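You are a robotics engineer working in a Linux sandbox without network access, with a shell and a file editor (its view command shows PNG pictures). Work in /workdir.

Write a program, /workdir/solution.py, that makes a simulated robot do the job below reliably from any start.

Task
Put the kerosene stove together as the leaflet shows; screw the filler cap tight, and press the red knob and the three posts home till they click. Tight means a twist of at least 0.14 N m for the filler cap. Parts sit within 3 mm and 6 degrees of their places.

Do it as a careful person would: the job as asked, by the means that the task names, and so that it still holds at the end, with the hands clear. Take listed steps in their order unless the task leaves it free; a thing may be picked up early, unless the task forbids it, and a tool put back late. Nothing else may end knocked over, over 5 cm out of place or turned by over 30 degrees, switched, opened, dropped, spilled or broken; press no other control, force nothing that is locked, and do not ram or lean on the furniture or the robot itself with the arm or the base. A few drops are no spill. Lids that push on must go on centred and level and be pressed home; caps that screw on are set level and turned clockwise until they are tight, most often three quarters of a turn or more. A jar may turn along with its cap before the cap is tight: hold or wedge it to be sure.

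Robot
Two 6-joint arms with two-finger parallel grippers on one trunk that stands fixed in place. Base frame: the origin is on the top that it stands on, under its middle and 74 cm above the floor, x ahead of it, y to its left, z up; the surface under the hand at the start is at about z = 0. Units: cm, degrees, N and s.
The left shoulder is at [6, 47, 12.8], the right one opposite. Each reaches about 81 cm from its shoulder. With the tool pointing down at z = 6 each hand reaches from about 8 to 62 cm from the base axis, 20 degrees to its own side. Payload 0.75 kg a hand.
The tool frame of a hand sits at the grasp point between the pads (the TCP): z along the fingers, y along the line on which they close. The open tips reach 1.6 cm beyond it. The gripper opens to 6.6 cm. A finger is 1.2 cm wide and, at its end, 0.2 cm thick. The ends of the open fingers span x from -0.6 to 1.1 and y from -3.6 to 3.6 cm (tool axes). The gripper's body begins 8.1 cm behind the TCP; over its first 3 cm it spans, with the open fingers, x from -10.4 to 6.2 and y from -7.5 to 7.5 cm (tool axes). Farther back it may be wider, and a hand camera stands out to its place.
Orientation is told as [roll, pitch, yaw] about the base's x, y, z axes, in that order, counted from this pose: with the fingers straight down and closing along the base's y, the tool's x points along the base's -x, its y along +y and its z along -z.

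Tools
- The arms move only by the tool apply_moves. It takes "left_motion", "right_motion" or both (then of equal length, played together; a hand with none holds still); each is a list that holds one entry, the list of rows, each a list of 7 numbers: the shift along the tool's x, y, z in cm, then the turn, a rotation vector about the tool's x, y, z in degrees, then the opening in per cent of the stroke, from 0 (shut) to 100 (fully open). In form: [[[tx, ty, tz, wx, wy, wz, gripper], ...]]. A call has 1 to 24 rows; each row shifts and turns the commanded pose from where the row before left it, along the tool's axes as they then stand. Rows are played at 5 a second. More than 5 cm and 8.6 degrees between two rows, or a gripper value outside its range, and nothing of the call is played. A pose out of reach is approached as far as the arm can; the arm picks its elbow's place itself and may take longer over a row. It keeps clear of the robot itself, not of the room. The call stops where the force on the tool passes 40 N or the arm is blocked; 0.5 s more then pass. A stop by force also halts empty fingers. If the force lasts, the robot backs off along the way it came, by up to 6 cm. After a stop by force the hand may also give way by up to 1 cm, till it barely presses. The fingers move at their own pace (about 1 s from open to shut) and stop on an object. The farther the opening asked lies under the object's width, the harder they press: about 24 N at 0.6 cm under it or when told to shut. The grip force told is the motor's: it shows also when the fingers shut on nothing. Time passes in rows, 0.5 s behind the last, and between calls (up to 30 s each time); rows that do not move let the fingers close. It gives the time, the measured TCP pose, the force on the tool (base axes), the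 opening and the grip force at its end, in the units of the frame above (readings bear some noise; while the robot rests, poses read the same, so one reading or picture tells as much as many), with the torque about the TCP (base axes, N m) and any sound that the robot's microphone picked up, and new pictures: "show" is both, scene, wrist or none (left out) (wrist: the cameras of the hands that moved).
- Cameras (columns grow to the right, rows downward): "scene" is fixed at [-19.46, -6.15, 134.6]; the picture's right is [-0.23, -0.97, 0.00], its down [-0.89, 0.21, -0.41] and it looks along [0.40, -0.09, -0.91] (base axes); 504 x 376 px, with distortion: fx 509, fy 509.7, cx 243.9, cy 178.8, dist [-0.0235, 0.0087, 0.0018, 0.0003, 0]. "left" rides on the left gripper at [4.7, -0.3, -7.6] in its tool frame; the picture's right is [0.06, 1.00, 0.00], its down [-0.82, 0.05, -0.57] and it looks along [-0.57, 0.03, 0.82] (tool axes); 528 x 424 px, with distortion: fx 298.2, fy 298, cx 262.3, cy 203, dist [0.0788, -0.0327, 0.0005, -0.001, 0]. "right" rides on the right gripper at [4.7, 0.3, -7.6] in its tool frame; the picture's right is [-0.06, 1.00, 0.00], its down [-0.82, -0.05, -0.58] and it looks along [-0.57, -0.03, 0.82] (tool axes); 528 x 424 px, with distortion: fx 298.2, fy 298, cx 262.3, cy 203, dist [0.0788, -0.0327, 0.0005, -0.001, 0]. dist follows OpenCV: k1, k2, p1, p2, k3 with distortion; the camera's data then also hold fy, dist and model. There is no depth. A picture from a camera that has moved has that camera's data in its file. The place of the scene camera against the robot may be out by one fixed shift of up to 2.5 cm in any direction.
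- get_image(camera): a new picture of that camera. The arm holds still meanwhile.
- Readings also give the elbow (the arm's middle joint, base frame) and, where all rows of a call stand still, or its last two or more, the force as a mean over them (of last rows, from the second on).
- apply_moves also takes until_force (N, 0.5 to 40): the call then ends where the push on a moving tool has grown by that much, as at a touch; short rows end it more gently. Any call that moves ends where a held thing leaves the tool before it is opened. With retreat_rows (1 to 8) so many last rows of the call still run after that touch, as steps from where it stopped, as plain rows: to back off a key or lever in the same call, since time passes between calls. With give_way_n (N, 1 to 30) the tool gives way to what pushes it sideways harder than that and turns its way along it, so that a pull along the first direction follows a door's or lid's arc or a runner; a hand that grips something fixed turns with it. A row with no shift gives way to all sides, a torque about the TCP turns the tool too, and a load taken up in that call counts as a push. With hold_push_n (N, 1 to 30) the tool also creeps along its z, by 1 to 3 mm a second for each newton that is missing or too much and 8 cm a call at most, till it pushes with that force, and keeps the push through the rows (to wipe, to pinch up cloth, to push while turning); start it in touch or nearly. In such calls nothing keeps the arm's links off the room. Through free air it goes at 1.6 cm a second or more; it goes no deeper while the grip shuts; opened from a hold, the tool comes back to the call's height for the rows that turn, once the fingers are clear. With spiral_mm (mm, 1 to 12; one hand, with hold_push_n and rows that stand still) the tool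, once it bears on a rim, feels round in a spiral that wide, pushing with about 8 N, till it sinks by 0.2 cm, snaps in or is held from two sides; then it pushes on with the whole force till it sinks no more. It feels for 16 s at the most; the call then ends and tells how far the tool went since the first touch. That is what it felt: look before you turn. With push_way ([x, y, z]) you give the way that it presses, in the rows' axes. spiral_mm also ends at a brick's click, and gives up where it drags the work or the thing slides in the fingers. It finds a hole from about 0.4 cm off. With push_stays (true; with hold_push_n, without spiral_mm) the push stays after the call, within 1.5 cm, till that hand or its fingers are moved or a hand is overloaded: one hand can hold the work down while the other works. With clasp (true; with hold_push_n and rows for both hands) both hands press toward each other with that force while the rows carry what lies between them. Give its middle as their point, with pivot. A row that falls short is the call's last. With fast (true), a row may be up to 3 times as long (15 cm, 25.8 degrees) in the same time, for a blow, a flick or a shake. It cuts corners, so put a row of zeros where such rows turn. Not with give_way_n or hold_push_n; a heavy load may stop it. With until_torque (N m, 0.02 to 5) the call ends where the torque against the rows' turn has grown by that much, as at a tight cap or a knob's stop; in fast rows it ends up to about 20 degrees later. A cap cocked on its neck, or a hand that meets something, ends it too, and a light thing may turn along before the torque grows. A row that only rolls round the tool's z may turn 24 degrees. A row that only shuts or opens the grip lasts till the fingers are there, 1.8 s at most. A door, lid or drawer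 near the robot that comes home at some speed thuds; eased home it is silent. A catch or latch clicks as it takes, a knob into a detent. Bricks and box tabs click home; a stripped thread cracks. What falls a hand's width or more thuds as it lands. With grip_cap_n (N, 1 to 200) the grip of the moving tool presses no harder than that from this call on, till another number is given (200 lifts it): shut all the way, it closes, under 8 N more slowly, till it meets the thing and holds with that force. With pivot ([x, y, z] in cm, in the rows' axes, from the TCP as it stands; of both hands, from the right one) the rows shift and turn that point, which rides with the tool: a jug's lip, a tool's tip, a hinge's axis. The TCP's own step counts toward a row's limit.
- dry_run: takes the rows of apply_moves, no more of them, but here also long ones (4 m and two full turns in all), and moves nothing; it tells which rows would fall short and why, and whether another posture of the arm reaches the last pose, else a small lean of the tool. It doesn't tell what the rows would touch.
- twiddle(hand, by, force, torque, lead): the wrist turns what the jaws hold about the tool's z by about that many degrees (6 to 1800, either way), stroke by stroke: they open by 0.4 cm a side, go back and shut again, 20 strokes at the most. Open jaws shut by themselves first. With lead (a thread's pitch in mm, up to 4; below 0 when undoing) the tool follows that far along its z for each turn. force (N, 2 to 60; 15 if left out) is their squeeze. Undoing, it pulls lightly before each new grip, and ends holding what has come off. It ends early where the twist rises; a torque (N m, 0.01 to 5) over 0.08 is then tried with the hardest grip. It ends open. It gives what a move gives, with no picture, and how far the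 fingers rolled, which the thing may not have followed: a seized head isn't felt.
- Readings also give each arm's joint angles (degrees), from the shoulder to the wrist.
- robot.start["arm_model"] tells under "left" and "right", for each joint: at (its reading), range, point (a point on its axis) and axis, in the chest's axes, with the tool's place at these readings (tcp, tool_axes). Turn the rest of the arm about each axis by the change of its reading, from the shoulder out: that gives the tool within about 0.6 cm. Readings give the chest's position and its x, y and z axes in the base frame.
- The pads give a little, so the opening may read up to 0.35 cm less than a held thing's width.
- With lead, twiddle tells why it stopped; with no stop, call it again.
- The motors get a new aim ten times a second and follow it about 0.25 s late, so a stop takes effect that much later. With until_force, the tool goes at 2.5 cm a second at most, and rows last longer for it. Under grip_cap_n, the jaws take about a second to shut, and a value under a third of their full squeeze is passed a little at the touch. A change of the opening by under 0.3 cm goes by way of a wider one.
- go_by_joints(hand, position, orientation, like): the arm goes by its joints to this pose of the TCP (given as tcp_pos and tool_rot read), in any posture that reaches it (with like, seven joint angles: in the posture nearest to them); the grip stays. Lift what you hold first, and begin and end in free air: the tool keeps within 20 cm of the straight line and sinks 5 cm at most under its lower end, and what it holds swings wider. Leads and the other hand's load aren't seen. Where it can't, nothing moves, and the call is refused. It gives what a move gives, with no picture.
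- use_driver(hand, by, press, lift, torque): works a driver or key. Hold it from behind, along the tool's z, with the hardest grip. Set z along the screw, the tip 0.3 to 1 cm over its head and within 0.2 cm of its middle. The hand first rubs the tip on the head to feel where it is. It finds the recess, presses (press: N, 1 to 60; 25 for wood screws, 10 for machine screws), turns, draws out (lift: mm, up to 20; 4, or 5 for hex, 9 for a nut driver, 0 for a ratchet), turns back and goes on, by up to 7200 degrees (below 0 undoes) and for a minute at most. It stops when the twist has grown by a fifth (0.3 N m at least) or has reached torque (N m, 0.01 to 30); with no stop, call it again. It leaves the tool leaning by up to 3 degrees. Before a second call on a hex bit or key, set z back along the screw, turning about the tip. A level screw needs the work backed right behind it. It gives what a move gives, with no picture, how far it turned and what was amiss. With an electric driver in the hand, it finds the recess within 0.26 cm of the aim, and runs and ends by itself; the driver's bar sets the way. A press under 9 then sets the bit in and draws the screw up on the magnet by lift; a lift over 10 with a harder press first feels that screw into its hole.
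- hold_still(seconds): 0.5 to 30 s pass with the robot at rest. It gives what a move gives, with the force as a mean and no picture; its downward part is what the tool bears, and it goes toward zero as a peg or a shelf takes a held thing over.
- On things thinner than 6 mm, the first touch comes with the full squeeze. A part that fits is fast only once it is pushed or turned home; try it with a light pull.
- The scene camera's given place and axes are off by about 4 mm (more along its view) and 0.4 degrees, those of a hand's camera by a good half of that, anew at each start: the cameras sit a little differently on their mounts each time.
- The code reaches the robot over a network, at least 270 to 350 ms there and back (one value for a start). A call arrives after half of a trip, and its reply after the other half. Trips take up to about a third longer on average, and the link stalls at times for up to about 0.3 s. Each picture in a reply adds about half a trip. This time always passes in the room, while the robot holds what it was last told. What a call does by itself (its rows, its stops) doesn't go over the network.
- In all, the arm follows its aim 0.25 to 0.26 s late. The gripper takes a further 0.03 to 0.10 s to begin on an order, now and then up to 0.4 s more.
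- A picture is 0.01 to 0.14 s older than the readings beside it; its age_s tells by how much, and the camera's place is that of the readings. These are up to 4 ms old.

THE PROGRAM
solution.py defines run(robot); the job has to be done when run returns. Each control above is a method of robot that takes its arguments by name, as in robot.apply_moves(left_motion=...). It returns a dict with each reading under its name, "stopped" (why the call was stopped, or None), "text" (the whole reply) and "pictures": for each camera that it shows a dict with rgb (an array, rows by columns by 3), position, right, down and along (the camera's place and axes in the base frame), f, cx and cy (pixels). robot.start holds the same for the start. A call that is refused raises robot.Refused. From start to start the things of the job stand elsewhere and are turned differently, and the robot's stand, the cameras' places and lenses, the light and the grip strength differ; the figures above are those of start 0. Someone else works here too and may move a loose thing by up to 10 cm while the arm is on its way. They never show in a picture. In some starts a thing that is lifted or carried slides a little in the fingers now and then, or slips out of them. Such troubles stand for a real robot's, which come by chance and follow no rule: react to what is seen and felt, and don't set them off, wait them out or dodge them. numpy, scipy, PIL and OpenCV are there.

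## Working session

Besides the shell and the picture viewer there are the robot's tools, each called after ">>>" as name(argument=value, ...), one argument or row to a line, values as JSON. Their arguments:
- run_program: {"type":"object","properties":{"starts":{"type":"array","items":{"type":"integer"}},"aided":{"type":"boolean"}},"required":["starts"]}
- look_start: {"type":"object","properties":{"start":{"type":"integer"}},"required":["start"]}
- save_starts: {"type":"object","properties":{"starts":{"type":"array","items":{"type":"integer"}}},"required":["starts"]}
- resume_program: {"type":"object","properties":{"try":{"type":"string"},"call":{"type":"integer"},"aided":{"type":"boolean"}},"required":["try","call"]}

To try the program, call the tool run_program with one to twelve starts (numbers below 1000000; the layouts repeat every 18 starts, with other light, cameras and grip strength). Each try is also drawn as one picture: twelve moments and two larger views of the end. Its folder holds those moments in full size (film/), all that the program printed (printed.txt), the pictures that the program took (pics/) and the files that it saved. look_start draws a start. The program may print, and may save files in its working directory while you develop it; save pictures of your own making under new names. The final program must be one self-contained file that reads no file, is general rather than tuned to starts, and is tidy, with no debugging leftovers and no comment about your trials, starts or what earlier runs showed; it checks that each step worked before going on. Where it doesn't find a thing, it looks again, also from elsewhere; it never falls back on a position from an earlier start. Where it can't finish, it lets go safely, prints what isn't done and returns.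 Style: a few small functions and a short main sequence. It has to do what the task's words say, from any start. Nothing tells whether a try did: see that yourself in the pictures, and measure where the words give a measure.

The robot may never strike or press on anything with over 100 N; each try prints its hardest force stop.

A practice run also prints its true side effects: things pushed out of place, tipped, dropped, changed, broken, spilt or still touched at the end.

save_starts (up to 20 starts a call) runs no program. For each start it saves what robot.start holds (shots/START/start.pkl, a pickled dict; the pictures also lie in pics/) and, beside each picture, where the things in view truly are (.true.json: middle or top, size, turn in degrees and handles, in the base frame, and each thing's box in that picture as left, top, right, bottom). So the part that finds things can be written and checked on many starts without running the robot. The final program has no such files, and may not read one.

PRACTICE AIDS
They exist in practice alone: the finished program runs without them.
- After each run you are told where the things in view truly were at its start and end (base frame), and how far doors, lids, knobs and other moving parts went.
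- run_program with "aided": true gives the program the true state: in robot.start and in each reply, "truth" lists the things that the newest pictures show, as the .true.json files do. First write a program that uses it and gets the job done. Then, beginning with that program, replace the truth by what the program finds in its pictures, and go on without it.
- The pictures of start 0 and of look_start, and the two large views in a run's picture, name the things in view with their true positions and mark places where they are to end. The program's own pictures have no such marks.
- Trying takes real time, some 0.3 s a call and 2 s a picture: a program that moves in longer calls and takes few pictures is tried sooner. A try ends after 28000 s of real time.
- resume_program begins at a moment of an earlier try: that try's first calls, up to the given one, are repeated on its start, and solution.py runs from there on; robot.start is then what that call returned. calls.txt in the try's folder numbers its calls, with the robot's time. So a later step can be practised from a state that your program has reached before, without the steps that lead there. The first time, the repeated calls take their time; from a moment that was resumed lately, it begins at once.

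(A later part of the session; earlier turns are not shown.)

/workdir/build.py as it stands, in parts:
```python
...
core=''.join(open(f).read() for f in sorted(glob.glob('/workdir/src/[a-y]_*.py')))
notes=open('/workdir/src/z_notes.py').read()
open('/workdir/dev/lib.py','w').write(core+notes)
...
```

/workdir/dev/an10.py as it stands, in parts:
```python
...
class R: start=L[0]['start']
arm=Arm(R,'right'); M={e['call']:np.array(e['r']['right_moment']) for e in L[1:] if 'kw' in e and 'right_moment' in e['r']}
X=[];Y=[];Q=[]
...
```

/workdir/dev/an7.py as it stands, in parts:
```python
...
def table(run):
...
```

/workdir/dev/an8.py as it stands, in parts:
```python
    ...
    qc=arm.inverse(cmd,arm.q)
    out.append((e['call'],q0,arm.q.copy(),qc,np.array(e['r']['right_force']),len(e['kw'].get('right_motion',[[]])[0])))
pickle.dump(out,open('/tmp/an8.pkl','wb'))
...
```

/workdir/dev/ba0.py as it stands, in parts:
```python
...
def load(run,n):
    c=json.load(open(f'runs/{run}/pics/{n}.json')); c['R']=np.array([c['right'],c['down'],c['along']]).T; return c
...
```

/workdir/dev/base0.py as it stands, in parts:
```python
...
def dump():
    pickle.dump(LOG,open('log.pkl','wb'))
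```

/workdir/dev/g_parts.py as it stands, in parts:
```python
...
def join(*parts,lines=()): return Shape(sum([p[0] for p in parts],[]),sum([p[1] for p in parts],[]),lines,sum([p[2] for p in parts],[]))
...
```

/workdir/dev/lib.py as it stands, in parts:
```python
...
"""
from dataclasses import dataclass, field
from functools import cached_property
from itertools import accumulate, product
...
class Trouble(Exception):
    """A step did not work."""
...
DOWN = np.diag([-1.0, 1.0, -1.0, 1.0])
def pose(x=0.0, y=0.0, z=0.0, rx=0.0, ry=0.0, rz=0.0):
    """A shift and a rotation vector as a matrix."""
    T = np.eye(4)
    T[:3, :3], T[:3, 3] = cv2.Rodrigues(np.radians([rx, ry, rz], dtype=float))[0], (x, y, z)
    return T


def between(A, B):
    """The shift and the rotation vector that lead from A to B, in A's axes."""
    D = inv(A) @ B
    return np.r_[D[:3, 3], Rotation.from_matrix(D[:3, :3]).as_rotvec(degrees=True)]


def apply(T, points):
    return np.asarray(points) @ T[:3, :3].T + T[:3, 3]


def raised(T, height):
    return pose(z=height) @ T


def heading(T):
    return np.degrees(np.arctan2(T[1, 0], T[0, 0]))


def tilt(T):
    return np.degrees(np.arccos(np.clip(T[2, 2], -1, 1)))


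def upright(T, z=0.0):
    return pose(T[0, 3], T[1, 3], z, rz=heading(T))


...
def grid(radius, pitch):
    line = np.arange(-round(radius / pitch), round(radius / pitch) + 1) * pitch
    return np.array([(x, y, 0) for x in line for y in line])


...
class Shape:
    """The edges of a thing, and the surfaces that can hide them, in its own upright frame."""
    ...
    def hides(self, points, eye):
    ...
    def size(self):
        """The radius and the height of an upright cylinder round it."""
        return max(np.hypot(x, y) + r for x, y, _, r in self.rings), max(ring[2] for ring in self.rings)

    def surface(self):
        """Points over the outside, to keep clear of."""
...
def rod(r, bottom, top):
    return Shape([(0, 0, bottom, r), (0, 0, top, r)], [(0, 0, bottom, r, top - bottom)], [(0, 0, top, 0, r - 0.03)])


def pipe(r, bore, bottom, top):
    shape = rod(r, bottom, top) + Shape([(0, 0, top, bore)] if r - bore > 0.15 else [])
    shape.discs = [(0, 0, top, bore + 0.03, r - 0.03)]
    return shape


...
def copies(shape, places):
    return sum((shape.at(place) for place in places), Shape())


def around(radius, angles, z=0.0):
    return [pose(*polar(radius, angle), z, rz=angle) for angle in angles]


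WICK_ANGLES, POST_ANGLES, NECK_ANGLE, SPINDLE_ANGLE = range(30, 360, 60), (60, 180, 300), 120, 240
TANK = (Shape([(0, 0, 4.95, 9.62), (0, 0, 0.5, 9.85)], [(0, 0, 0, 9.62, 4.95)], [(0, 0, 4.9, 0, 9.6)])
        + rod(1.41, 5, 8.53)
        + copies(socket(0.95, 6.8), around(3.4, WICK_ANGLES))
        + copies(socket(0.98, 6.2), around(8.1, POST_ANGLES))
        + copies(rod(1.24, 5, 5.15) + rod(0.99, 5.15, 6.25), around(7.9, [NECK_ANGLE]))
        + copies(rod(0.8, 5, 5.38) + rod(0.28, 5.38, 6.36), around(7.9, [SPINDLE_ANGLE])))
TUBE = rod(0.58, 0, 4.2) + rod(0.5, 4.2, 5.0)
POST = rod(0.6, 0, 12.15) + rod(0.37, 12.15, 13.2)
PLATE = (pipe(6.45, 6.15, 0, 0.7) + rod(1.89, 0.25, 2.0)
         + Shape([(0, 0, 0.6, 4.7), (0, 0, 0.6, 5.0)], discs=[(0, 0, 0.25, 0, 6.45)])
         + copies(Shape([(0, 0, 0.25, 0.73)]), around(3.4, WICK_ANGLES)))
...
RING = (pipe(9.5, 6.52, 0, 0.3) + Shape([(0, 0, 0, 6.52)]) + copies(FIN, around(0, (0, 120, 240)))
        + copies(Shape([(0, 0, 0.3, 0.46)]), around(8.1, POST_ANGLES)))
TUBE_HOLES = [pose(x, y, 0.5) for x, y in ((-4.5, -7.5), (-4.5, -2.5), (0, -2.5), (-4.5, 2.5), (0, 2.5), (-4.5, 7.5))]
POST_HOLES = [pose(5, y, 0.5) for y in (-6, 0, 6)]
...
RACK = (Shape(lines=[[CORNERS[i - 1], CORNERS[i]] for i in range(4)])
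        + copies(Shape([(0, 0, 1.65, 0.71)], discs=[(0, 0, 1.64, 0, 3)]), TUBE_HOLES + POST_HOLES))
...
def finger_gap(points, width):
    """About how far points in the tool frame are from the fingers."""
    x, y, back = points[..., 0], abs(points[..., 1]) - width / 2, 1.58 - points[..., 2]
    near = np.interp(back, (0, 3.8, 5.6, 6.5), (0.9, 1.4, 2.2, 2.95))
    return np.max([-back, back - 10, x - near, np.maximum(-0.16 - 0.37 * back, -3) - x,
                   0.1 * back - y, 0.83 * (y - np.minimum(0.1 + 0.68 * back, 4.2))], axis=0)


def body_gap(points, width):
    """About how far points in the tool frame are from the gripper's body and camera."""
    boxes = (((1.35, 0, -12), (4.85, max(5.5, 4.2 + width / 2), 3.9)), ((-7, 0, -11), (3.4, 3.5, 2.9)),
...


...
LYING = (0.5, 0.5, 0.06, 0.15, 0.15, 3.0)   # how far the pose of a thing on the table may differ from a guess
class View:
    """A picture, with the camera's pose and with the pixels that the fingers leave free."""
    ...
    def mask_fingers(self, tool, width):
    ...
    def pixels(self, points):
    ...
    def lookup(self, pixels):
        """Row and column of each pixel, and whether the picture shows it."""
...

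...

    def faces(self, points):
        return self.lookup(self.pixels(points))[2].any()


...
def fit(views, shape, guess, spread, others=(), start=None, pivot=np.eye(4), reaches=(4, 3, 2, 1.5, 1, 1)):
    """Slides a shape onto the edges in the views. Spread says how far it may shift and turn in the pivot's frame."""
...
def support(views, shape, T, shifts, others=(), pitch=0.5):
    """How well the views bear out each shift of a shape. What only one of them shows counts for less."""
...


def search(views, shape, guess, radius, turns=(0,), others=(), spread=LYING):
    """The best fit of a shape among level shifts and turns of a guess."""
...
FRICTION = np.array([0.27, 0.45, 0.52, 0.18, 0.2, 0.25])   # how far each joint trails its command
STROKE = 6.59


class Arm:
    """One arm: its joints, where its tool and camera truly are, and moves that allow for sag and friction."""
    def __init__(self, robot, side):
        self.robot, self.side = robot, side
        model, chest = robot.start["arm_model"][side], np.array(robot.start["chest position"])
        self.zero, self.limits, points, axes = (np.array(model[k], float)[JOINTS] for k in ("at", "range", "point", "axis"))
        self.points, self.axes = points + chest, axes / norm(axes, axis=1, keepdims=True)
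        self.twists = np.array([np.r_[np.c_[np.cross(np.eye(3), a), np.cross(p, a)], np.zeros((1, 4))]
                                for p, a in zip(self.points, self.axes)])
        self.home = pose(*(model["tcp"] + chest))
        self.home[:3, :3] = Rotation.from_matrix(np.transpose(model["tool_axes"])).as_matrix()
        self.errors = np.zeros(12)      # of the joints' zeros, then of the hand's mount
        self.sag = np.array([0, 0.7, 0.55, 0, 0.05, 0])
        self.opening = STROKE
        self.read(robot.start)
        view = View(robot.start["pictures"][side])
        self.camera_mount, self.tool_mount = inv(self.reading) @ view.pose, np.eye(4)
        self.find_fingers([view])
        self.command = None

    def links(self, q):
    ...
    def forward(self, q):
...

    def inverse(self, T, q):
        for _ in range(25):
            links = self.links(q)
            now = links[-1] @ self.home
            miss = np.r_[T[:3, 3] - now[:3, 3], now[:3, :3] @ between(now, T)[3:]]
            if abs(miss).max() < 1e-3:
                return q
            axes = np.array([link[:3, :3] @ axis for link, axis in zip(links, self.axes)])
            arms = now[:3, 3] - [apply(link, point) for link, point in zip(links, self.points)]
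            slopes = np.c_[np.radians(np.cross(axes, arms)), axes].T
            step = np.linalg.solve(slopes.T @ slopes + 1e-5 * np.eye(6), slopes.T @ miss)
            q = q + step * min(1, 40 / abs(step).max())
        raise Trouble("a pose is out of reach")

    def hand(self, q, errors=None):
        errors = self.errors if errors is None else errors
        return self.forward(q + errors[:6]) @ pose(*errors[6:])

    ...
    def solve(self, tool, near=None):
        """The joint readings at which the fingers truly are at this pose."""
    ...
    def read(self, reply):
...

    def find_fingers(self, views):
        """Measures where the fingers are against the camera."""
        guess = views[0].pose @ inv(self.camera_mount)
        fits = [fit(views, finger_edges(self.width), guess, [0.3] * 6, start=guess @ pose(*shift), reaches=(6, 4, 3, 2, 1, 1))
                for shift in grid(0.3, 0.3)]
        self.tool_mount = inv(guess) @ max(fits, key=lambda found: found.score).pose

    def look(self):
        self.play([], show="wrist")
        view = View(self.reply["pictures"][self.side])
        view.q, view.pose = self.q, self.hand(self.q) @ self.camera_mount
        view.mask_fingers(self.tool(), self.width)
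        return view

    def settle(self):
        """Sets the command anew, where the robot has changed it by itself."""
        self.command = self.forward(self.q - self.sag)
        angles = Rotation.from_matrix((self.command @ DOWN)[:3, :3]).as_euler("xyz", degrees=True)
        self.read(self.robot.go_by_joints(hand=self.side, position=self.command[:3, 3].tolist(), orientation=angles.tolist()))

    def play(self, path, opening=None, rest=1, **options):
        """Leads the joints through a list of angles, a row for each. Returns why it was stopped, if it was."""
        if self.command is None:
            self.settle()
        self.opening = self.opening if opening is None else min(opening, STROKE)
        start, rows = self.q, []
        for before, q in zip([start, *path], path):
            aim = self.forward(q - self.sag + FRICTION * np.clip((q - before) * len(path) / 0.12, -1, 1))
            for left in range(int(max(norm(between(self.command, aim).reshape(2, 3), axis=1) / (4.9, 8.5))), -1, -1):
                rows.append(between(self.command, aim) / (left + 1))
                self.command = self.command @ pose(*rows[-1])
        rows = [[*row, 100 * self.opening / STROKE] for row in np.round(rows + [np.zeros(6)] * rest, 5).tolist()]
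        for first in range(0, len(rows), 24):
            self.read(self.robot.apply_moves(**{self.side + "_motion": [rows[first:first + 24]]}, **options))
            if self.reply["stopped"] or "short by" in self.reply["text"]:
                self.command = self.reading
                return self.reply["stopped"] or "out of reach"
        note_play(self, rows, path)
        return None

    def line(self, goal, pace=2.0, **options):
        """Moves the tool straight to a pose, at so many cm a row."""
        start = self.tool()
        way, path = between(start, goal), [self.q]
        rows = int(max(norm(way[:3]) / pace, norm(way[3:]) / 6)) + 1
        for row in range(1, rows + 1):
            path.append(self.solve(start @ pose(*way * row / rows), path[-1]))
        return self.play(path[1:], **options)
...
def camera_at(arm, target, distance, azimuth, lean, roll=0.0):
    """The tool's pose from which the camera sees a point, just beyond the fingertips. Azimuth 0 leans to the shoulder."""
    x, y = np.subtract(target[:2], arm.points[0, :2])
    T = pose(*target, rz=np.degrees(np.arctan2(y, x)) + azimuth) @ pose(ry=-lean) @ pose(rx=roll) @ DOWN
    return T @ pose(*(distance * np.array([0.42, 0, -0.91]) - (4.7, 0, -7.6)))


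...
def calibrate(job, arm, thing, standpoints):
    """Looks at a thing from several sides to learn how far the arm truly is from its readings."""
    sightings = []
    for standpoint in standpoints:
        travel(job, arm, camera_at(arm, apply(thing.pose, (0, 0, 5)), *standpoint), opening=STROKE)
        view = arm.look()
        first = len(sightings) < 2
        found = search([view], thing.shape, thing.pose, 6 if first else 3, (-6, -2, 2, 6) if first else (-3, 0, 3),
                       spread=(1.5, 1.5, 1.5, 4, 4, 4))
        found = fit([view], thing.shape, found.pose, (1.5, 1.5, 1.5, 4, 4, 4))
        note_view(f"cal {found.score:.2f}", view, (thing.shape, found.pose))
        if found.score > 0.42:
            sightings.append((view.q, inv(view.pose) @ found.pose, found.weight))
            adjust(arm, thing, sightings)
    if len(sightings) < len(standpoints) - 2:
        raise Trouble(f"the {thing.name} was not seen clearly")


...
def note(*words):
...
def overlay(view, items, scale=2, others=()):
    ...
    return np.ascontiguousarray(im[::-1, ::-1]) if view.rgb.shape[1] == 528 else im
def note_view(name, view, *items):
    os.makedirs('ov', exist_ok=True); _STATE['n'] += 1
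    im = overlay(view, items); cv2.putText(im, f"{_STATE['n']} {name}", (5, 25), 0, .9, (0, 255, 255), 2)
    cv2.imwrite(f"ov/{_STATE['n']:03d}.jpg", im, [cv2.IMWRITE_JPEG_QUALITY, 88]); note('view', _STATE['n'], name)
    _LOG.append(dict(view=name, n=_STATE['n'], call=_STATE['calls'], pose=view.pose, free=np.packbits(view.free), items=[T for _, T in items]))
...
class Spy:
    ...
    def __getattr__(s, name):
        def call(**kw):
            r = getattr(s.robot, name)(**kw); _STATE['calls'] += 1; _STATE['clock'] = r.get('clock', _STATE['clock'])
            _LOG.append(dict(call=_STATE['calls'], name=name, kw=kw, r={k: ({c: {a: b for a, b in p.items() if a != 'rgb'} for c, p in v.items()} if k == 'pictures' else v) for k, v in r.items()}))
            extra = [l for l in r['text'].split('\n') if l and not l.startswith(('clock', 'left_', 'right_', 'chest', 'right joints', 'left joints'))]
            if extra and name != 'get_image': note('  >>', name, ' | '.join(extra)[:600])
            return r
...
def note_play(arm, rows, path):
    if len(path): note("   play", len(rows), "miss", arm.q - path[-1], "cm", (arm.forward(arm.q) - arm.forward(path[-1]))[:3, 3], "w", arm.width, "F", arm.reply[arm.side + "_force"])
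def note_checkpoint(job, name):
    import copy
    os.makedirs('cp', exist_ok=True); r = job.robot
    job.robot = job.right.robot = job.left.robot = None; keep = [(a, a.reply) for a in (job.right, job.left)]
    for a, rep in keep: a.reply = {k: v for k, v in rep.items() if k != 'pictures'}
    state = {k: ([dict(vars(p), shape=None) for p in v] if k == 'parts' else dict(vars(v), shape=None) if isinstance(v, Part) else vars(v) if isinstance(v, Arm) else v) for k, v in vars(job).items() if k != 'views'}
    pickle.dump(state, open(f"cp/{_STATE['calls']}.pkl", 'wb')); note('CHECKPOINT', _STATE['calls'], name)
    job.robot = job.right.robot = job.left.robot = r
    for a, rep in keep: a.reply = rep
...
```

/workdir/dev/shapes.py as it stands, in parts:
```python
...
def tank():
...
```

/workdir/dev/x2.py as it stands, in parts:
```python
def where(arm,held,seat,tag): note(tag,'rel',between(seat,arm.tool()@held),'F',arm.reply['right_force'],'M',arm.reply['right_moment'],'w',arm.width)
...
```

```bash
cd /workdir && python3 - <<'E'
s=open('src/d_arm.py').read()
a=s.index('    def look(self):')
s=s[:a]+'''    def look(self):
        self.play([], show="wrist")
        view = View(self.reply["pictures"][self.side])
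        view.q, view.pose = self.q, self.hand(self.q) @ self.camera_mount
        view.mask_fingers(self.tool(), self.width)
        return view

    def settle(self):
        """Sets the command anew, in free air, after the robot has changed it by itself."""
        self.command, self.adrift = self.forward(self.q - self.sag), False
        angles = Rotation.from_matrix((self.command @ DOWN)[:3, :3]).as_euler("xyz", degrees=True)
        self.read(self.robot.go_by_joints(hand=self.side, position=self.command[:3, 3].tolist(), orientation=angles.tolist()))

    def allows(self, path):
        """Whether the robot can follow a path without meeting itself."""
        poses = [self.command] + [self.forward(q - self.sag) for q in path[::-(len(path) // 24 + 1)][::-1]]
        rows = [[*between(a, b).tolist(), 100] for a, b in zip(poses, poses[1:])]
        return "short" not in self.robot.dry_run(**{self.side + "_motion": [rows]})["text"]

    def send(self, rows, **options):
        """Plays rows at the present opening. Returns whether they ran to their end."""
        for first in range(0, len(rows), 24):
            batch = np.round(rows[first:first + 24], 5).tolist()
            motion = {self.side + "_motion": [[[*row, 100 * self.opening / STROKE] for row in batch]]}
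            self.read(self.robot.apply_moves(**motion, **options))
            self.heard += str(self.reply.get("heard", ""))
            whole = not self.reply["stopped"] and "short by" not in self.reply["text"]
            self.command = reduce(np.matmul, [pose(*row) for row in batch], self.command) if whole else self.reading
            self.adrift |= not whole
            if self.load and not self.holds(self.load):
                part, self.load = self.load, None
                part.pose = None
                raise Trouble(f"the {part.name} has left the fingers")
            if not whole:
                return False
        return True

    def play(self, path, opening=None, rest=1, push=0.0, **options):
        """Leads the joints through a list of angles, a row for each, bearing down with so many newtons."""
        self.opening = self.opening if opening is None else min(opening, STROKE)
        command, rows = self.command, []
        for before, q in zip([self.q, *path], path):
            lead = FRICTION * np.clip((q - before) * len(path) / 0.12, -1, 1) - push * YIELD * self.slopes(q)[2]
            aim = self.forward(q - self.sag + lead)
            for left in range(int(max(norm(between(command, aim).reshape(2, 3), axis=1) / (4.9, 8.5))), -1, -1):
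                rows.append(between(command, aim) / (left + 1))
                command = command @ pose(*rows[-1])
        if not self.send(rows + [np.zeros(6)] * rest, **options):
            raise Trouble("the arm was stopped")
        note_play(self, rows, path)

    def straight(self, goal, pace=2.0, q=None):
        """The joint angles along the straight way to a pose, so many cm apart."""
        path = [self.q if q is None else q]
        start = self.tool(path[0])
        way = between(start, goal)
        rows = int(max(norm(way[:3]) / pace, norm(way[3:]) / 6)) + 1
        for row in range(1, rows + 1):
            path.append(self.solve(start @ pose(*way * row / rows), path[-1]))
        return path[1:]

    def line(self, goal, pace=2.0, **options):
        self.play(self.straight(goal, pace), **options)

    def grip(self, opening):
        self.play([self.q], opening, rest=4)

    def holds(self, part):
        return max(part.width - 0.5, 0.07) < self.width < part.width + 0.5

    def load_pose(self):
        return self.tool() @ self.held

    def learn_sag(self, goal):
        self.sag = self.sag + 0.35 * np.clip(self.q - goal, -1.5, 1.5)


'''
s=s.replace('''STROKE = 6.59
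''','''YIELD = 0.115                                              # how far a joint gives to 1 N at a lever of 1 cm a degree
STROKE = 6.59
''')
s=s.replace('''        self.opening = STROKE
        self.read''','''        self.opening, self.heard = STROKE, ""
        self.load, self.held = None, None   # the part in the fingers, and its pose in the tool frame
        self.read''')
s=s.replace('''        self.find_fingers([view])
        self.command = None
''','''        self.find_fingers(view)
        self.command, self.adrift, self.calibrated = self.reading, True, False
''')
a=s.index('    def inverse('); b=s.index('    def hand(')
s=s[:a]+'''    def slopes(self, q):
        """How the tool shifts and turns with each joint."""
        links = self.links(q)
        axes = np.array([link[:3, :3] @ axis for link, axis in zip(links, self.axes)])
        levers = (links[-1] @ self.home)[:3, 3] - [apply(link, point) for link, point in zip(links, self.points)]
        return np.c_[np.radians(np.cross(axes, levers)), axes].T

    def inverse(self, T, q):
        for _ in range(25):
            now, slopes = self.forward(q), self.slopes(q)
            miss = np.r_[T[:3, 3] - now[:3, 3], now[:3, :3] @ between(now, T)[3:]]
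            if abs(miss).max() < 1e-3:
                return q
            step = np.linalg.solve(slopes.T @ slopes + 1e-5 * np.eye(6), slopes.T @ miss)
            q = q + step * min(1, 40 / abs(step).max())
        raise Trouble("a pose is out of reach")

'''+s[b:]
s=s.replace("def find_fingers(self, views):","def find_fingers(self, view):").replace("guess = views[0].pose","guess = view.pose").replace("fit(views, finger_edges","fit([view], finger_edges")
open('src/d_arm.py','w').write(s)
s=open('src/a_geometry.py').read()
s=s.replace("import cached_property","import cached_property, reduce")
open('src/a_geometry.py','w').write(s)
E
cat > src/e_parts.py <<'E'
# ---------------------------------------------------------------- parts

@dataclass(eq=False)
class Part:
    name: str
    shape: Shape
    seat: np.ndarray = None     # its place, in the tank's frame
    depth: float = 0.0          # from the first touch down to the seat
    width: float = 0.0          # between the fingers
    level: float = 0.0          # of the pads' middle, above the part's foot
    offset: float = 0.0         # of the grip from the part's axis
    phase: float = 0.0          # the turn from the part's y axis to the line on which the fingers close
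    symmetry: int = 0           # the least turn that leaves it the same; 0 where it is round
    guides: tuple = ("tank", "knob", "cap", "tube", "post")     # what it is lined up by
    clicks: bool = False
    hole: np.ndarray = None     # its place in the rack
    pose: np.ndarray = None
    fitted: bool = False


def all_parts():
    """The parts in the leaflet's order."""
    on_plate = ("plate", "tube")
    return [Part("knob", rod(1.3, 0, 2.0), *around(7.9, [SPINDLE_ANGLE], 5.35), 1.05, 2.6, 1.25, clicks=True),
            Part("cap", rod(1.4, 0, 1.8), *around(7.9, [NECK_ANGLE], 5.8), 0.45, 2.8, 1.25),
            *(Part("tube", TUBE, seat, 1.8, 1.2, 3.7, hole=hole)
              for seat, hole in zip(around(3.4, WICK_ANGLES, 5.0), TUBE_HOLES)),
            Part("plate", PLATE, pose(z=8.6), 1.5, 4.1, 1.5, phase=30, symmetry=60),
            Part("shield", pipe(6.0, 5.9, 0, 6), pose(z=8.88), 0.45, 0.2, 5.3, offset=5.93, guides=on_plate),
            Part("wide sleeve", pipe(4.6, 4.32, 0, 7.2), pose(z=8.88), 0.35, 0.3, 6.5, offset=4.46, guides=on_plate),
            Part("narrow sleeve", pipe(2.4, 2.12, 0, 7.2), pose(z=8.88), 1.75, 4.8, 6.8, guides=on_plate),
            Part("spreader", rod(2.8, 0.6, 0.9) + rod(0.79, 0.9, 2.4), pose(z=15.45), 0.65, 1.6, 2.05, guides=("narrow sleeve",)),
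            *(Part("post", POST, seat, 1.2, 1.2, 11.1, clicks=True, hole=hole)
              for seat, hole in zip(around(8.1, POST_ANGLES, 5.0), POST_HOLES)),
            Part("ring", RING, pose(z=17.15), 1.15, 5.2, 1.5, offset=6.75, phase=-90, symmetry=120)]


class Job:
    """What is known of the table, and the arms that work on it."""

    def __init__(self, robot):
        self.right, self.left = Arm(robot, "right"), Arm(robot, "left")
        self.tank, self.rack, self.parts = Part("tank", TANK, np.eye(4), symmetry=360, fitted=True), Part("rack", RACK), all_parts()
        self.fence = grid(48, 4)[8 * 25:] + (35, 0, 14)

    def stove(self, chosen=lambda part: True):
        return sum((part.shape.at(part.seat) for part in (self.tank, *self.parts) if part.fitted and chosen(part)), Shape())

    def full_rack(self, without=None):
        return sum((part.shape.at(part.hole) for part in self.parts if part.hole is not None and part is not without), RACK)

    def loose(self):
        return [part for part in self.parts if part.hole is None and not part.fitted and part not in (self.right.load, self.left.load)]

    def things(self, without=None):
        """Shape and pose of all that is known to stand on the table."""
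        things = [(self.stove(), self.tank.pose), (self.full_rack(without), self.rack.pose)]
        things += [(part.shape, part.pose) for part in self.loose() if part is not without]
        return [(shape, T) for shape, T in things if T is not None]

    def obstacles(self, without=None):
        body = copies(rod(9, 0, 16), [pose(*arm.points[0, :2]) for arm in (self.right, self.left)]) + rod(5, 0, 40)
        return np.vstack([self.fence, body.surface(), *(apply(T, shape.surface()) for shape, T in self.things(without))])

    def fence_in(self):
        """Keeps the hands over the ground that the parts take up: walls and the leaflet stand beyond it."""
        points = np.vstack([apply(T, shape.surface()) for shape, T in self.things()])
        far, right = points[:, 0].max() + 3, points[:, 1].min() - 2
        self.fence = np.array([(far + 0.2 * z, y, z) for y in range(-75, 40, 4) for z in range(2, 28, 4)]
                              + [(x, right, z) for x in range(0, 65, 4) for z in range(2, 45, 4)])


E
cat > src/f_plan.py <<'E'
# ---------------------------------------------------------------- planning

PAD = pose(0.2, 0, 0.8)     # the middle of the pads, in the tool frame
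PARKED = np.array([0, -3, 83, 0, 100, 0])


def clearance(arm, q, width, obstacles):
    """How far the arm and its load are from the obstacles."""
    tool, links = arm.tool(q), arm.links(q)
    local = apply(inv(tool), obstacles)
    local = local[norm(local, axis=1) < 26]
    gaps = [body_gap(local, width), 2.5 * finger_gap(local, width)]
    elbow, wrist = apply(links[2], arm.points[2]), apply(links[4], arm.points[4])
    for a, b in (((arm.points[1] + elbow) / 2, elbow), (elbow, wrist), (wrist, apply(tool, (0, 0, -13)))):
        along = np.clip((obstacles - a) @ (b - a) / norm(b - a) ** 2, 0, 1)
        gaps.append(norm(obstacles - a - np.outer(along, b - a), axis=1) - 3.5)
    return min(np.min(gap, initial=9) for gap in gaps)


def load_clearance(arm, q, obstacles):
    if not arm.load:
        return 9
    radius, top = arm.load.shape.size()
    local = apply(inv(arm.tool(q) @ arm.held), obstacles)
    return np.maximum(norm(local[:, :2], axis=1) - radius, abs(local[:, 2] - top / 2) - top / 2).min()


def strain(arm, tool, width, obstacles):
    """How awkward it is to work at a pose: near things, stretched, folded or twisted."""
    try:
        q = arm.solve(tool)
        elbow = min(q[2], arm.solve(raised(tool, 4), q)[2])
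    except Trouble:
        return np.inf
    gap = clearance(arm, q, width, obstacles)
    bends = np.maximum([(60 - elbow) / 20, (q[2] - 145) / 10, (35 - q[4]) / 15, (abs(q[5]) - 130) / 25], 0)
    return np.inf if gap < 0 or elbow < 24 else 12 * np.exp(-gap / 0.9) + bends @ bends + abs(q[5]) / 200


def gape(part):
    return min(part.width + 1.8, STROKE)


def grips(part):
    """Poses of the tool in the part's frame, with what each one's lean costs."""
    for lean, flip in product(range(-16, 41, 8), (0, 180) if part.offset else (0,)):
        at = pose(rz=part.phase) @ pose(0, part.offset, part.level, rz=flip)
        yield at @ pose(ry=-lean) @ DOWN @ inv(PAD), ((lean - 8) / (20 if lean > 0 else 12)) ** 2


def turns(job, arm, part, place, grip, width):
    """The poses of a part that look the same at a place, each with its strain, the easiest first."""
    obstacles, stove, options = job.obstacles(part), job.stove().at(job.tank.pose), []
    for angle in range(0, 360, part.symmetry or 15):
        T = place @ pose(rz=angle)
        hidden = stove.hides(apply(T, [(0, 0, part.depth + 0.2)]), apply(T @ grip, arm.camera_mount[:3, 3]))[0]
        options.append((strain(arm, T @ grip, width, obstacles) + 3 * hidden * (part.width < 3), T))
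    return sorted(options, key=lambda option: option[0])


def grip_options(job, arm, part, goal):
    """The ways to take a part from where it is to a goal, the easiest first: cost, grip and the part's pose."""
    options = []
    for grip, cost in grips(part):
        takes = turns(job, arm, part, part.pose, grip, gape(part))[:4]
        if takes[0][0] < np.inf:
            put = turns(job, arm, part, goal, grip, part.width + 0.7)[0][0]
            options += [(cost + take + put, grip, start) for take, start in takes if take + put < np.inf]
    return sorted(options, key=lambda option: option[0])


def routes(job, arm, goal):
    """Clear ways to a goal of the joints, the best first. The shoulder lifts the arm over what stands between."""
    obstacles, options = job.obstacles(), []
    way = np.linspace(0, 1, 201)[:, None]
    hump = np.clip(np.minimum(way, 1 - way) / 0.25, 0, 1)
    progress = (1 - np.cos(np.pi * np.clip(1.25 * way - 0.125, 0, 1))) / 2
    for lift in range(0, 43, 6):
        path = arm.q + (goal - arm.q) * progress - hump * (0, lift, 0, 0, 0, 0)
        rows = np.r_[0, np.cumsum(norm(np.diff(path, axis=0) / (4.5, 4.5, 6, 8, 7, 8), axis=1))]
        even = np.linspace(0, rows[-1], int(rows[-1]) + 3)[1:]
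        path = np.transpose([np.interp(even, rows, angles) for angles in path.T])
        gaps = np.array([min(clearance(arm, q, arm.opening, obstacles), load_clearance(arm, q, obstacles)) for q in path])
        if gaps.min() > min(gaps[0] - 0.01, gaps[-1] - 0.01, 0.3):
            options.append((np.exp(-gaps).sum() + lift / 30, list(path)))
    return [path for _, path in sorted(options, key=lambda option: option[0])]


def travel(job, arm, goal, beyond=()):
    """Goes to a goal of the joints, if the robot can get there and go on through the angles beyond."""
    if arm.adrift:
        arm.settle()
    for path in routes(job, arm, goal)[:3]:
        if arm.allows(path + list(beyond)):
            arm.play(path)
            arm.learn_sag(goal)
            return True
    return False


def go(job, arm, goal):
    if not travel(job, arm, goal):
        raise Trouble("there is no clear way")


E
rm src/g_calibrate.py src/g_find.py src/h_handle.py
cat > src/g_find.py <<'E'
# ---------------------------------------------------------------- finding things

CLEAR = 0.36    # the least score of a fit that is believed
FREE = (1.5, 1.5, 1.5, 4, 4, 4)
LOOKOUTS = ([(waist, -3, 83, 0, 121, 0) for waist in (-20, 0, 20, 40, 60, 80)]
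            + [(waist, 23, 52, 0, 111, 0) for waist in (75, 60, 45, 20, -10)])
STANDPOINTS = [(30, -40, -10, 0), (27, 10, -15, -15), (30, 30, 20, 15), (26, 0, 0, 10),
               (27, 80, 0, -18), (26, 60, 25, 0), (26, -30, 25, 0), (27, -75, 5, 18)]
TABLE = np.stack(np.meshgrid(np.arange(6, 62, 0.5), np.arange(-76, 36, 0.5), [0], indexing="ij"), -1)[:, :, 0]


def camera_at(arm, target, distance, azimuth, lean, roll=0.0):
    """The tool's pose from which the camera sees a point, just beyond the fingertips. Azimuth 0 leans to the shoulder."""
    x, y = np.subtract(target[:2], arm.points[0, :2])
    T = pose(*target, rz=np.degrees(np.arctan2(y, x)) + azimuth) @ pose(ry=-lean) @ pose(rx=roll) @ DOWN
    return T @ pose(*(distance * np.array([0.42, 0, -0.91]) - (4.7, 0, -7.6)))


def adjust(arm, thing, sightings):
    """Finds the arm's errors, and the pose of a thing, that best explain the sightings. Returns what is left over."""
    scale = np.r_[[1.5] * 6, [0.3] * 3, [2.0] * 3, 3, 3, 10]
    floor = np.diag(np.square([0.03, 0.03, 0.05, 0.12, 0.12, 0.12]))
    roots = [np.linalg.cholesky(inv(inv(weight + 1e-3 * np.eye(6)) + floor)).T for _, _, weight in sightings]

    def place(x):
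        return thing.pose @ pose(x[12], x[13], rz=x[14])

    def misses(y):
        x = y * scale
        seen = [root @ between(arm.hand(q, x[:12]) @ arm.camera_mount @ T, place(x)) for (q, T, _), root in zip(sightings, roots)]
        return np.r_[np.ravel(seen), y]
    found = least_squares(misses, np.r_[arm.errors, 0, 0, 0] / scale, loss="soft_l1", f_scale=2)
    arm.errors, thing.pose = found.x[:12] * scale[:12], place(found.x * scale)
    note("adjust", arm.errors, thing.pose[:2, 3], heading(thing.pose), "rms", np.sqrt(np.mean(found.fun[:-15] ** 2)))
    return np.sqrt(np.mean(found.fun[:-15] ** 2))


def calibrate(job, arm, thing):
    """Looks at a thing from several sides to learn how far the arm truly is from its readings."""
    sightings, arm.errors, misses = [], np.zeros(12), 0
    for standpoint in STANDPOINTS:
        with suppress(Trouble):
            go(job, arm, arm.solve(camera_at(arm, apply(thing.pose, (0, 0, 5)), *standpoint)))
            view = arm.look()
            found = search([view], thing.shape, thing.pose, 6 if len(sightings) < 2 else 3, (-6, -2, 2, 6), spread=FREE)
            found = fit([view], thing.shape, found.pose, FREE)
            note_view(f"cal {found.score:.2f}", view, (thing.shape, found.pose))
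            if found.score > 0.42:
                sightings.append((view.q, inv(view.pose) @ found.pose, found.weight))
                misses = adjust(arm, thing, sightings)
    if misses > 1.5 or len(sightings) < (6 if thing is job.tank else 2):
        arm.errors, thing.pose = np.zeros(12), None
        raise Trouble(f"the {thing.name} has moved or was not seen clearly")
    arm.calibrated = True


def chart(views, shape, z=0.0):
    """How well the views bear out a shape at each spot of the table."""
    def score(tile):
        middle = tile.mean((0, 1))
        seeing = [view for view in views if view.share(tile[::9, ::9]) > 0]
        return support(seeing, shape, raised(pose(*middle), z), (tile - middle).reshape(-1, 3), pitch=1).reshape(tile.shape[:2])
    return np.block([[score(tile) for tile in np.split(strip, 8, axis=1)] for strip in np.split(TABLE, 4)])


def peaks(scores, count):
    for _ in range(count):
        best = TABLE[np.unravel_index(np.argmax(scores), scores.shape)]
        scores = np.where(norm(TABLE - best, axis=2) < 2.5, -1, scores)
        yield pose(*best)


def best_fit(views, shape, guesses, radius=0.5, turns=(0,), others=(), spread=LYING):
    """The best fit near any of the guesses, each in the three views that show most of it."""
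    fits = [search(sorted(views, key=lambda view: -view.share(apply(T, shape.surface())))[:3], shape, T, radius, turns, others, spread)
            for T in guesses]
    note("   fits", [(round(float(f.score), 2), *f.pose[:2, 3].round().astype(int).tolist()) for f in fits])
    best = max(fits, key=lambda found: found.score, default=None)
    return upright(best.pose) if best and best.score > CLEAR else None


def is_red(views, point):
    colours = [view.rgb[view.lookup(view.pixels(point))[:2]] + 10.0 for view in views if view.share(point)]
    return bool(colours) and np.median([red / green for red, green, _ in colours]) > 1.7


def find(job, views, part, shape):
    """Searches the whole table for a part, where nothing else is known to stand."""
    scores, (radius, top) = chart(views, shape), shape.size()
    for other, T in job.things(part):
        scores[norm(TABLE - T[:3, 3], axis=2) < min(other.size()[0], 9) + 0.8 * radius] = -1
    guesses = [T for T in peaks(scores, 2 if radius > 6 else 8) if is_red(views, T[:3, 3] + (0, 0, top)) == (part.name == "knob")]
    return best_fit(views, shape, guesses, turns=range(0, part.symmetry or 1, 5), others=job.things(part))


def find_rack(job, views):
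    """Searches for the pattern in which the tubes and posts stand."""
    parts = [part for part in job.parts if part.hole is not None]
    charts, options = {name: chart(views, shape, 0.5) for name, shape in {part.name: part.shape for part in parts}.items()}, []
    for angle in range(0, 360, 3):
        steps = [np.rint(-2 * (pose(rz=angle) @ part.hole)[:2, 3]).astype(int) for part in parts]
        scores = sum(np.roll(charts[part.name], step, axis=(0, 1)) for part, step in zip(parts, steps))
        options.append((scores.max(), next(peaks(scores, 1)) @ pose(rz=angle)))
    options.sort(key=lambda option: -option[0])
    return best_fit(views, job.full_rack(), [T for _, T in options[:4]])


def survey(job):
    """Looks over the table and finds all that is on it; the first time, it also calibrates the arm."""
    arm, views = job.right, []
    for angles in LOOKOUTS:
        if travel(job, arm, np.array(angles)):
            views.append(arm.look())
    if not arm.calibrated:
        sightings = (best_fit([view], TANK, peaks(chart([view], TANK), 1), 1, range(0, 360, 5), spread=FREE)
                     for view in sorted(views, key=lambda view: -view.share(grid(12, 2) + (33, -22, 5))))
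        job.tank.pose = next((T for T in sightings if T is not None), None)
        if job.tank.pose is None:
            raise Trouble("the tank was not found")
        calibrate(job, arm, job.tank)
        for view in views:
            view.pose = arm.hand(view.q) @ arm.camera_mount
    things = {job.tank: job.stove(), job.rack: job.full_rack(), **{part: part.shape for part in job.loose()}}
    for thing, shape in things.items():
        if thing.pose is not None:
            thing.pose = best_fit(views, shape, [thing.pose], 1.5, (-4, 0, 4))
    for thing, shape in sorted(things.items(), key=lambda item: -item[1].size()[0]):
        if thing.pose is None:
            thing.pose = find_rack(job, views) if thing is job.rack else find(job, views, thing, shape)
        note("survey", thing.name, None if thing.pose is None else (thing.pose[:2, 3], round(heading(thing.pose))))
    note_views(views, *job.things())
    if all(thing.pose is not None for thing in things):
        job.fence_in()


E
cat > src/h_handle.py <<'E'
# ---------------------------------------------------------------- picking

def backed_off(tool, distance):
    way = np.array([0, 0, 1]) - tool[:3, 2]
    return pose(*distance * way / norm(way)) @ tool


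def sight(job, arm, part):
    """Measures a part from close by."""
    view = arm.look()
    if part.hole is not None:
        rack = search([view], job.full_rack(), job.rack.pose, 2.5, (-4, 0, 4))
        note("rack", rack.score, rack.points, between(job.rack.pose, rack.pose))
        job.rack.pose = upright(rack.pose) if rack.score > CLEAR else None
        guess = rack.pose @ part.hole @ pose(rz=heading(part.pose) - heading(rack.pose))
        found = fit([view], part.shape, guess, (0.05, 0.05, 0.03, 1.5, 1.5, 0.1), [(job.full_rack(part), rack.pose)])
    else:
        spread = LYING if part.pose[2, 3] < 1 else (0.5, 0.5, 0.3, 2, 2, 3)
        found = search([view], part.shape, part.pose, 2.5, (-8, -4, 0, 4, 8) if part.symmetry else (0,), job.things(part), spread)
    note("found", found.score, found.points, between(part.pose, found.pose))
    note_view(f"pre {part.name} {found.score:.2f}", view, (part.shape, found.pose), *job.things(part)[:2])
    moved, part.pose = norm((found.pose - part.pose)[:3, 3]), found.pose if found.score > CLEAR else None
    if part.pose is None or job.rack.pose is None or moved > 2:
        raise Trouble(f"the {part.name} is not where it was")


def grasp(job, arm, part, options):
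    """Takes a part with the first of the grips that the robot can get to, and lifts it."""
    for cost, grip, start in options[:8]:
        goal = arm.solve(backed_off(start @ grip, 6))
        note("grasp", part.name, "cost", cost, "lean", 180 - tilt(grip), "heading", heading(start), start[:3, 3])
        if travel(job, arm, goal, beyond=arm.straight(raised(start @ grip, -0.3), 3, goal)):
            break
    else:
        raise Trouble(f"the {part.name} is out of reach")
    part.pose = start
    sight(job, arm, part)
    tool = part.pose @ grip
    arm.line(backed_off(tool, 3), opening=gape(part))
    arm.learn_sag(arm.solve(backed_off(tool, 3), arm.q))
    arm.line(tool, pace=1)
    note("at grip", between(tool, arm.tool()))
    held = inv(arm.tool()) @ part.pose
    arm.grip(0)
    note("closed", arm.width, arm.reply[arm.side + "_grip_force"], "moved", between(inv(held), inv(part.pose) @ arm.tool()))
    if not arm.holds(part):
        arm.grip(gape(part))
        raise Trouble(f"the fingers missed the {part.name}")
    arm.load, arm.held = part, pose(y=-(held @ grip @ PAD)[1, 3]) @ held
    part.hole = None
    arm.line(raised(arm.tool(), 4), pace=1.5)


def measure_load(arm, view, others=()):
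    """Finds from a picture how the part sits in the fingers, also after it has slid or swung."""
    part, tool, pivot = arm.load, arm.tool(), inv(arm.held) @ PAD
    spread, fits = np.array([0.15, 0.08, 0.15, 1.5, 3, 2]), []
    for drop, swing in product((0, 0.4, 0.8), (0, -6, 6, -14, 14)):
        start = raised(tool @ PAD @ pose(ry=swing) @ inv(PAD) @ arm.held, -drop)
        found = fit([view], part.shape, start, spread, others, pivot=pivot, reaches=(6, 4, 3, 2, 1.5, 1, 1))
        fits.append((found.score * (0.85 if fits else 1), found))
        if fits[0][0] > 0.55:
            break
    found = max(fits, key=lambda option: option[0])[1]
    note("load", found.score, found.points, between(PAD, inv(tool) @ found.pose @ pivot), "first", fits[0][0])
    arm.held = inv(tool) @ found.pose


def release(arm):
    """Opens the fingers, and draws them up and back to where the camera sees the part."""
    part, tool = arm.load, arm.tool()
    part.pose, arm.load = arm.load_pose(), None
    arm.grip(part.width + 0.7)
    arm.line(raised(arm.tool(), 3.2))
    arm.line(backed_off(tool, 7), opening=STROKE)


def set_down(job, arm, place):
    """Stands the held part on the table."""
    place = turns(job, arm, arm.load, place, inv(arm.held), gape(arm.load))[0][1]
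    go(job, arm, arm.solve(raised(place, 4) @ inv(arm.held)))
    measure_load(arm, arm.look())
    arm.line(raised(place, 0.8) @ inv(arm.held))
    for height in np.arange(0.3, -1.3, -0.3):
        arm.line(raised(place, height) @ inv(arm.held))
        note("set down", height, arm.load_pose()[2, 3], arm.reply[arm.side + "_force"])
        if arm.reply[arm.side + "_force"][2] > 5:
            break
    part = arm.load
    release(arm)
    part.pose = upright(part.pose)


def free_spots(job, part, arm):
    """Places on the table with room for a part, those first that this arm and the right arm reach best."""
    spots, obstacles = TABLE[::4, ::4].reshape(-1, 3), job.obstacles(part)
    room = np.array([norm(obstacles[:, :2] - spot[:2], axis=1).min() for spot in spots]) - part.shape.size()[0]
    reach = [norm(spots[:, :2] - hand.points[0, :2], axis=1) for hand in (job.right, arm)]
    cost = np.maximum(reach[0] - 45, 0) ** 2 + np.maximum(reach[1] - 50, 0) ** 2 + 15 * np.maximum(9 - room, 0) ** 2
    return [pose(*spots[i]) for i in np.argsort(cost) if room[i] > 3 and 15 < spots[i, 0] < 52 and -60 < spots[i, 1] < 20]


def pass_over(job, part):
    """The left arm stands a part where the right arm can take it."""
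    arm = job.left
    go(job, job.right, PARKED)
    if not arm.calibrated:
        calibrate(job, arm, part)
    for spot in free_spots(job, part, arm)[:12:3]:
        options = grip_options(job, arm, part, spot)
        note("spot", spot[:2, 3], [option[0] for option in options[:1]])
        if options:
            grasp(job, arm, part, options)
            set_down(job, arm, spot)
            break
    go(job, arm, PARKED)


def fetch(job, part):
    """Gets a part into the right hand."""
    if part.hole is not None:
        part.pose = job.rack.pose @ part.hole
    seat = job.tank.pose @ part.seat
    options = grip_options(job, job.right, part, seat)
    if part.hole is None and norm(part.pose[:2, 3] - job.right.points[0, :2]) > 58 and not (options and options[0][0] < 7):
        pass_over(job, part)
        options = grip_options(job, job.right, part, seat)
    grasp(job, job.right, part, options)


E
cat > src/i_fit.py <<'E'
# ---------------------------------------------------------------- fitting

def find_seat(job, view, part, at):
    """The pose of the stove as a picture shows it by the parts that guide this one, which stands or hangs at a pose."""
    guides = job.stove(lambda other: other.name in part.guides)
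    others = [(job.stove(lambda other: other.name not in part.guides), job.tank.pose), (part.shape, at)]
    found = search([view], guides, job.tank.pose, 1, others=others, spread=(0.2, 0.2, 0.08, 0.15, 0.15, 0.7))
    note("stove", found.score, found.points, between(job.tank.pose, found.pose))
    note_view(f"{part.name} {found.score:.2f} {found.points}", view, (part.shape, at), (guides, found.pose), others=others[:1])
    if found.points < 40:
        return job.tank.pose
    if found.score < 0.25:
        job.tank.pose = None
        raise Trouble("the stove is not where it was")
    if "tank" in part.guides and found.score > 0.45:
        job.tank.pose = upright(found.pose)
    return found.pose


def trim(arm, seat):
    """Brings the held part over its seat by the wrist alone, whose joints have the least friction."""
    def miss(q):
        now = arm.tool(q) @ arm.held
        return np.r_[(seat - now)[:2, 3], 0.05 * between(now, seat)[5]]
    for _ in range(4):
        note("trim", miss(arm.q), "tilt", between(seat, arm.load_pose())[3:5], "z", (arm.load_pose() - seat)[2, 3])
        if norm(miss(arm.q)) < 0.06:
            break
        slopes = np.transpose([miss(arm.q) - miss(arm.q + step) for step in np.eye(6)[3:]])
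        step = np.linalg.solve(slopes.T @ slopes + 1e-4 * np.eye(3), slopes.T @ miss(arm.q))
        arm.play([arm.q + np.r_[0, 0, 0, np.clip(0.8 * step, -2, 2)]])


def hover(job, arm):
    """Brings the held part, level and centred, to just above its seat. Returns the seat."""
    part = arm.load
    seat = turns(job, arm, part, job.tank.pose @ part.seat, inv(arm.held), part.width + 0.7)[0][1]
    local = inv(job.tank.pose) @ seat
    go(job, arm, arm.solve(raised(seat, max(job.stove().size()[1] + 1.5 - seat[2, 3], part.depth + 3)) @ inv(arm.held)))
    for gap in (2.0, 0.45, 0.45, 0.45):
        view = arm.look()
        measure_load(arm, view, [(job.stove(), job.tank.pose)])
        seat = find_seat(job, view, part, arm.load_pose()) @ local
        seat = upright(seat, seat[2, 3])
        miss = between(raised(seat, part.depth + 0.45), arm.load_pose())
        if (abs(miss) < (0.35, 0.35, 0.35, 1.2, 1.2, 2)).all():
            break
        goal = raised(seat, part.depth + gap) @ inv(arm.held)
        arm.line(goal)
        arm.learn_sag(arm.solve(goal, arm.q))
    trim(arm, seat)
    return seat


def lower(arm, seat, height, push=0.0):
    """Takes the held part straight down to a height over its seat. Returns the height at which it is held up, if it is."""
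    arm.line(pose(*(raised(seat, height) - arm.load_pose())[:3, 3]) @ arm.tool(), pace=0.4, push=push)
    note("lower", height, push, "rel", between(seat, arm.load_pose()), "F", arm.reply["right_force"], "w", arm.width)
    return (arm.load_pose() - seat)[2, 3] if arm.reply[arm.side + "_force"][2] > 4.5 else -np.inf


def put_on(job, arm):
    """Seats the held part and lets go of it."""
    part = arm.load
    seat = hover(job, arm)
    if part.depth > 0.8 and lower(arm, seat, part.depth - 0.55) > part.depth - 0.35:
        raise Trouble(f"the {part.name} has caught on a rim")
    if part.clicks:
        arm.heard = ""
        for push in (4, 9, 14):
            if "snap" not in arm.heard:
                lower(arm, seat, 0, push)
        if "snap" not in arm.heard:
            raise Trouble(f"the {part.name} has not clicked")
    else:
        if part.depth > 0.8:
            lower(arm, seat, 0.3)
            trim(arm, seat)
        if lower(arm, seat, -0.1, push=1) > 0.33:
            raise Trouble(f"the {part.name} has not gone home")
    release(arm)


def check(job, arm, part):
    """Looks whether a part stands in its seat."""
    view = arm.look()
    stove = find_seat(job, view, part, part.pose)
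    seat = stove @ part.seat
    seat = seat @ pose(rz=round(between(seat, part.pose)[5] / (part.symmetry or 1)) * (part.symmetry or 1))
    found = fit([view], part.shape, seat, (0.15, 0.15, 0.3, 2, 2, 2), [(job.stove(), stove)], reaches=(8, 6, 4, 3, 2, 1, 1))
    miss = between(seat, found.pose)
    note("check", found.score, found.points, miss)
    note_view(f"check {found.score:.2f}", view, (part.shape, found.pose), (job.stove(), stove))
    note_truth(arm, part)
    part.pose = found.pose if found.score > 0.3 else None
    if part.pose is None or norm(miss[:2]) > 0.25 or miss[2] > 0.35 or norm(miss[3:5]) > 3:
        raise Trouble(f"the {part.name} does not sit in its place")


def screw_tight(job, arm, cap):
    """Turns the cap clockwise, stroke by stroke, till it stops the wrist twice running."""
    def hold(height):
        tool = raised(job.tank.pose @ cap.seat, cap.level + 0.8 + height) @ DOWN
        return tool @ pose(rz=-130 - arm.solve(tool)[5])
    go(job, arm, arm.solve(hold(3)))
    stops = 0
    for stroke in range(9):
        arm.line(hold(-min(0.1 * stroke, 0.3)), pace=0.8, opening=cap.width + 1.4)
        note("miss", between(hold(0), arm.tool()))
        arm.play([arm.q], opening=0, rest=3)
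        arm.play([arm.q], push=6)
        stops = 0 if arm.send([(0, 0, 0.007, 0, 0, 13)] * 20, until_torque=0.18) else stops + 1
        note("twist", stroke, arm.q[5], between(hold(0), arm.tool())[:3], arm.reply["right_force"], arm.reply["right_moment"], arm.width)
        arm.grip(cap.width + 1.4)
        if stops == 2:
            break
        back = -130 - arm.q[5]
        arm.send([(0, 0, 0, 0, 0, back / (1 + abs(back) // 23))] * int(1 + abs(back) // 23))
        note_truth(arm, cap, look=True)
    arm.line(raised(arm.tool(), 6), opening=STROKE)
    if stops < 2:
        raise Trouble("the cap has not come tight")
    cap.seat = raised(cap.seat, -0.35)
    check(job, arm, cap)


# ---------------------------------------------------------------- the job

def draw_back(job):
    """Lifts the hands out of whatever they were doing, and parks the left one."""
    for arm in (job.right, job.left):
        with suppress(Trouble):
            if arm.tool()[2, 3] < 22:
                arm.line(raised(arm.tool(), 4), pace=1)
            if not arm.load:
                arm.grip(STROKE)
    go(job, job.left, PARKED)


def assemble(job, part):
    """Fits one part, trying again when a step has not worked."""
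    arm = job.right
    for tries_left in range(6, -1, -1):
        try:
            if job.tank.pose is None or job.rack.pose is None or (part in job.loose() and part.pose is None):
                survey(job)
                continue
            if not arm.load:
                fetch(job, part)
            put_on(job, arm)
            check(job, arm, part)
            if part.name == "cap":
                screw_tight(job, arm, part)
            part.fitted = True
            return
        except Trouble as trouble:
            note("TROUBLE", trouble)
            if not tries_left:
                raise
            draw_back(job)
    raise Trouble(f"the {part.name} was not found")


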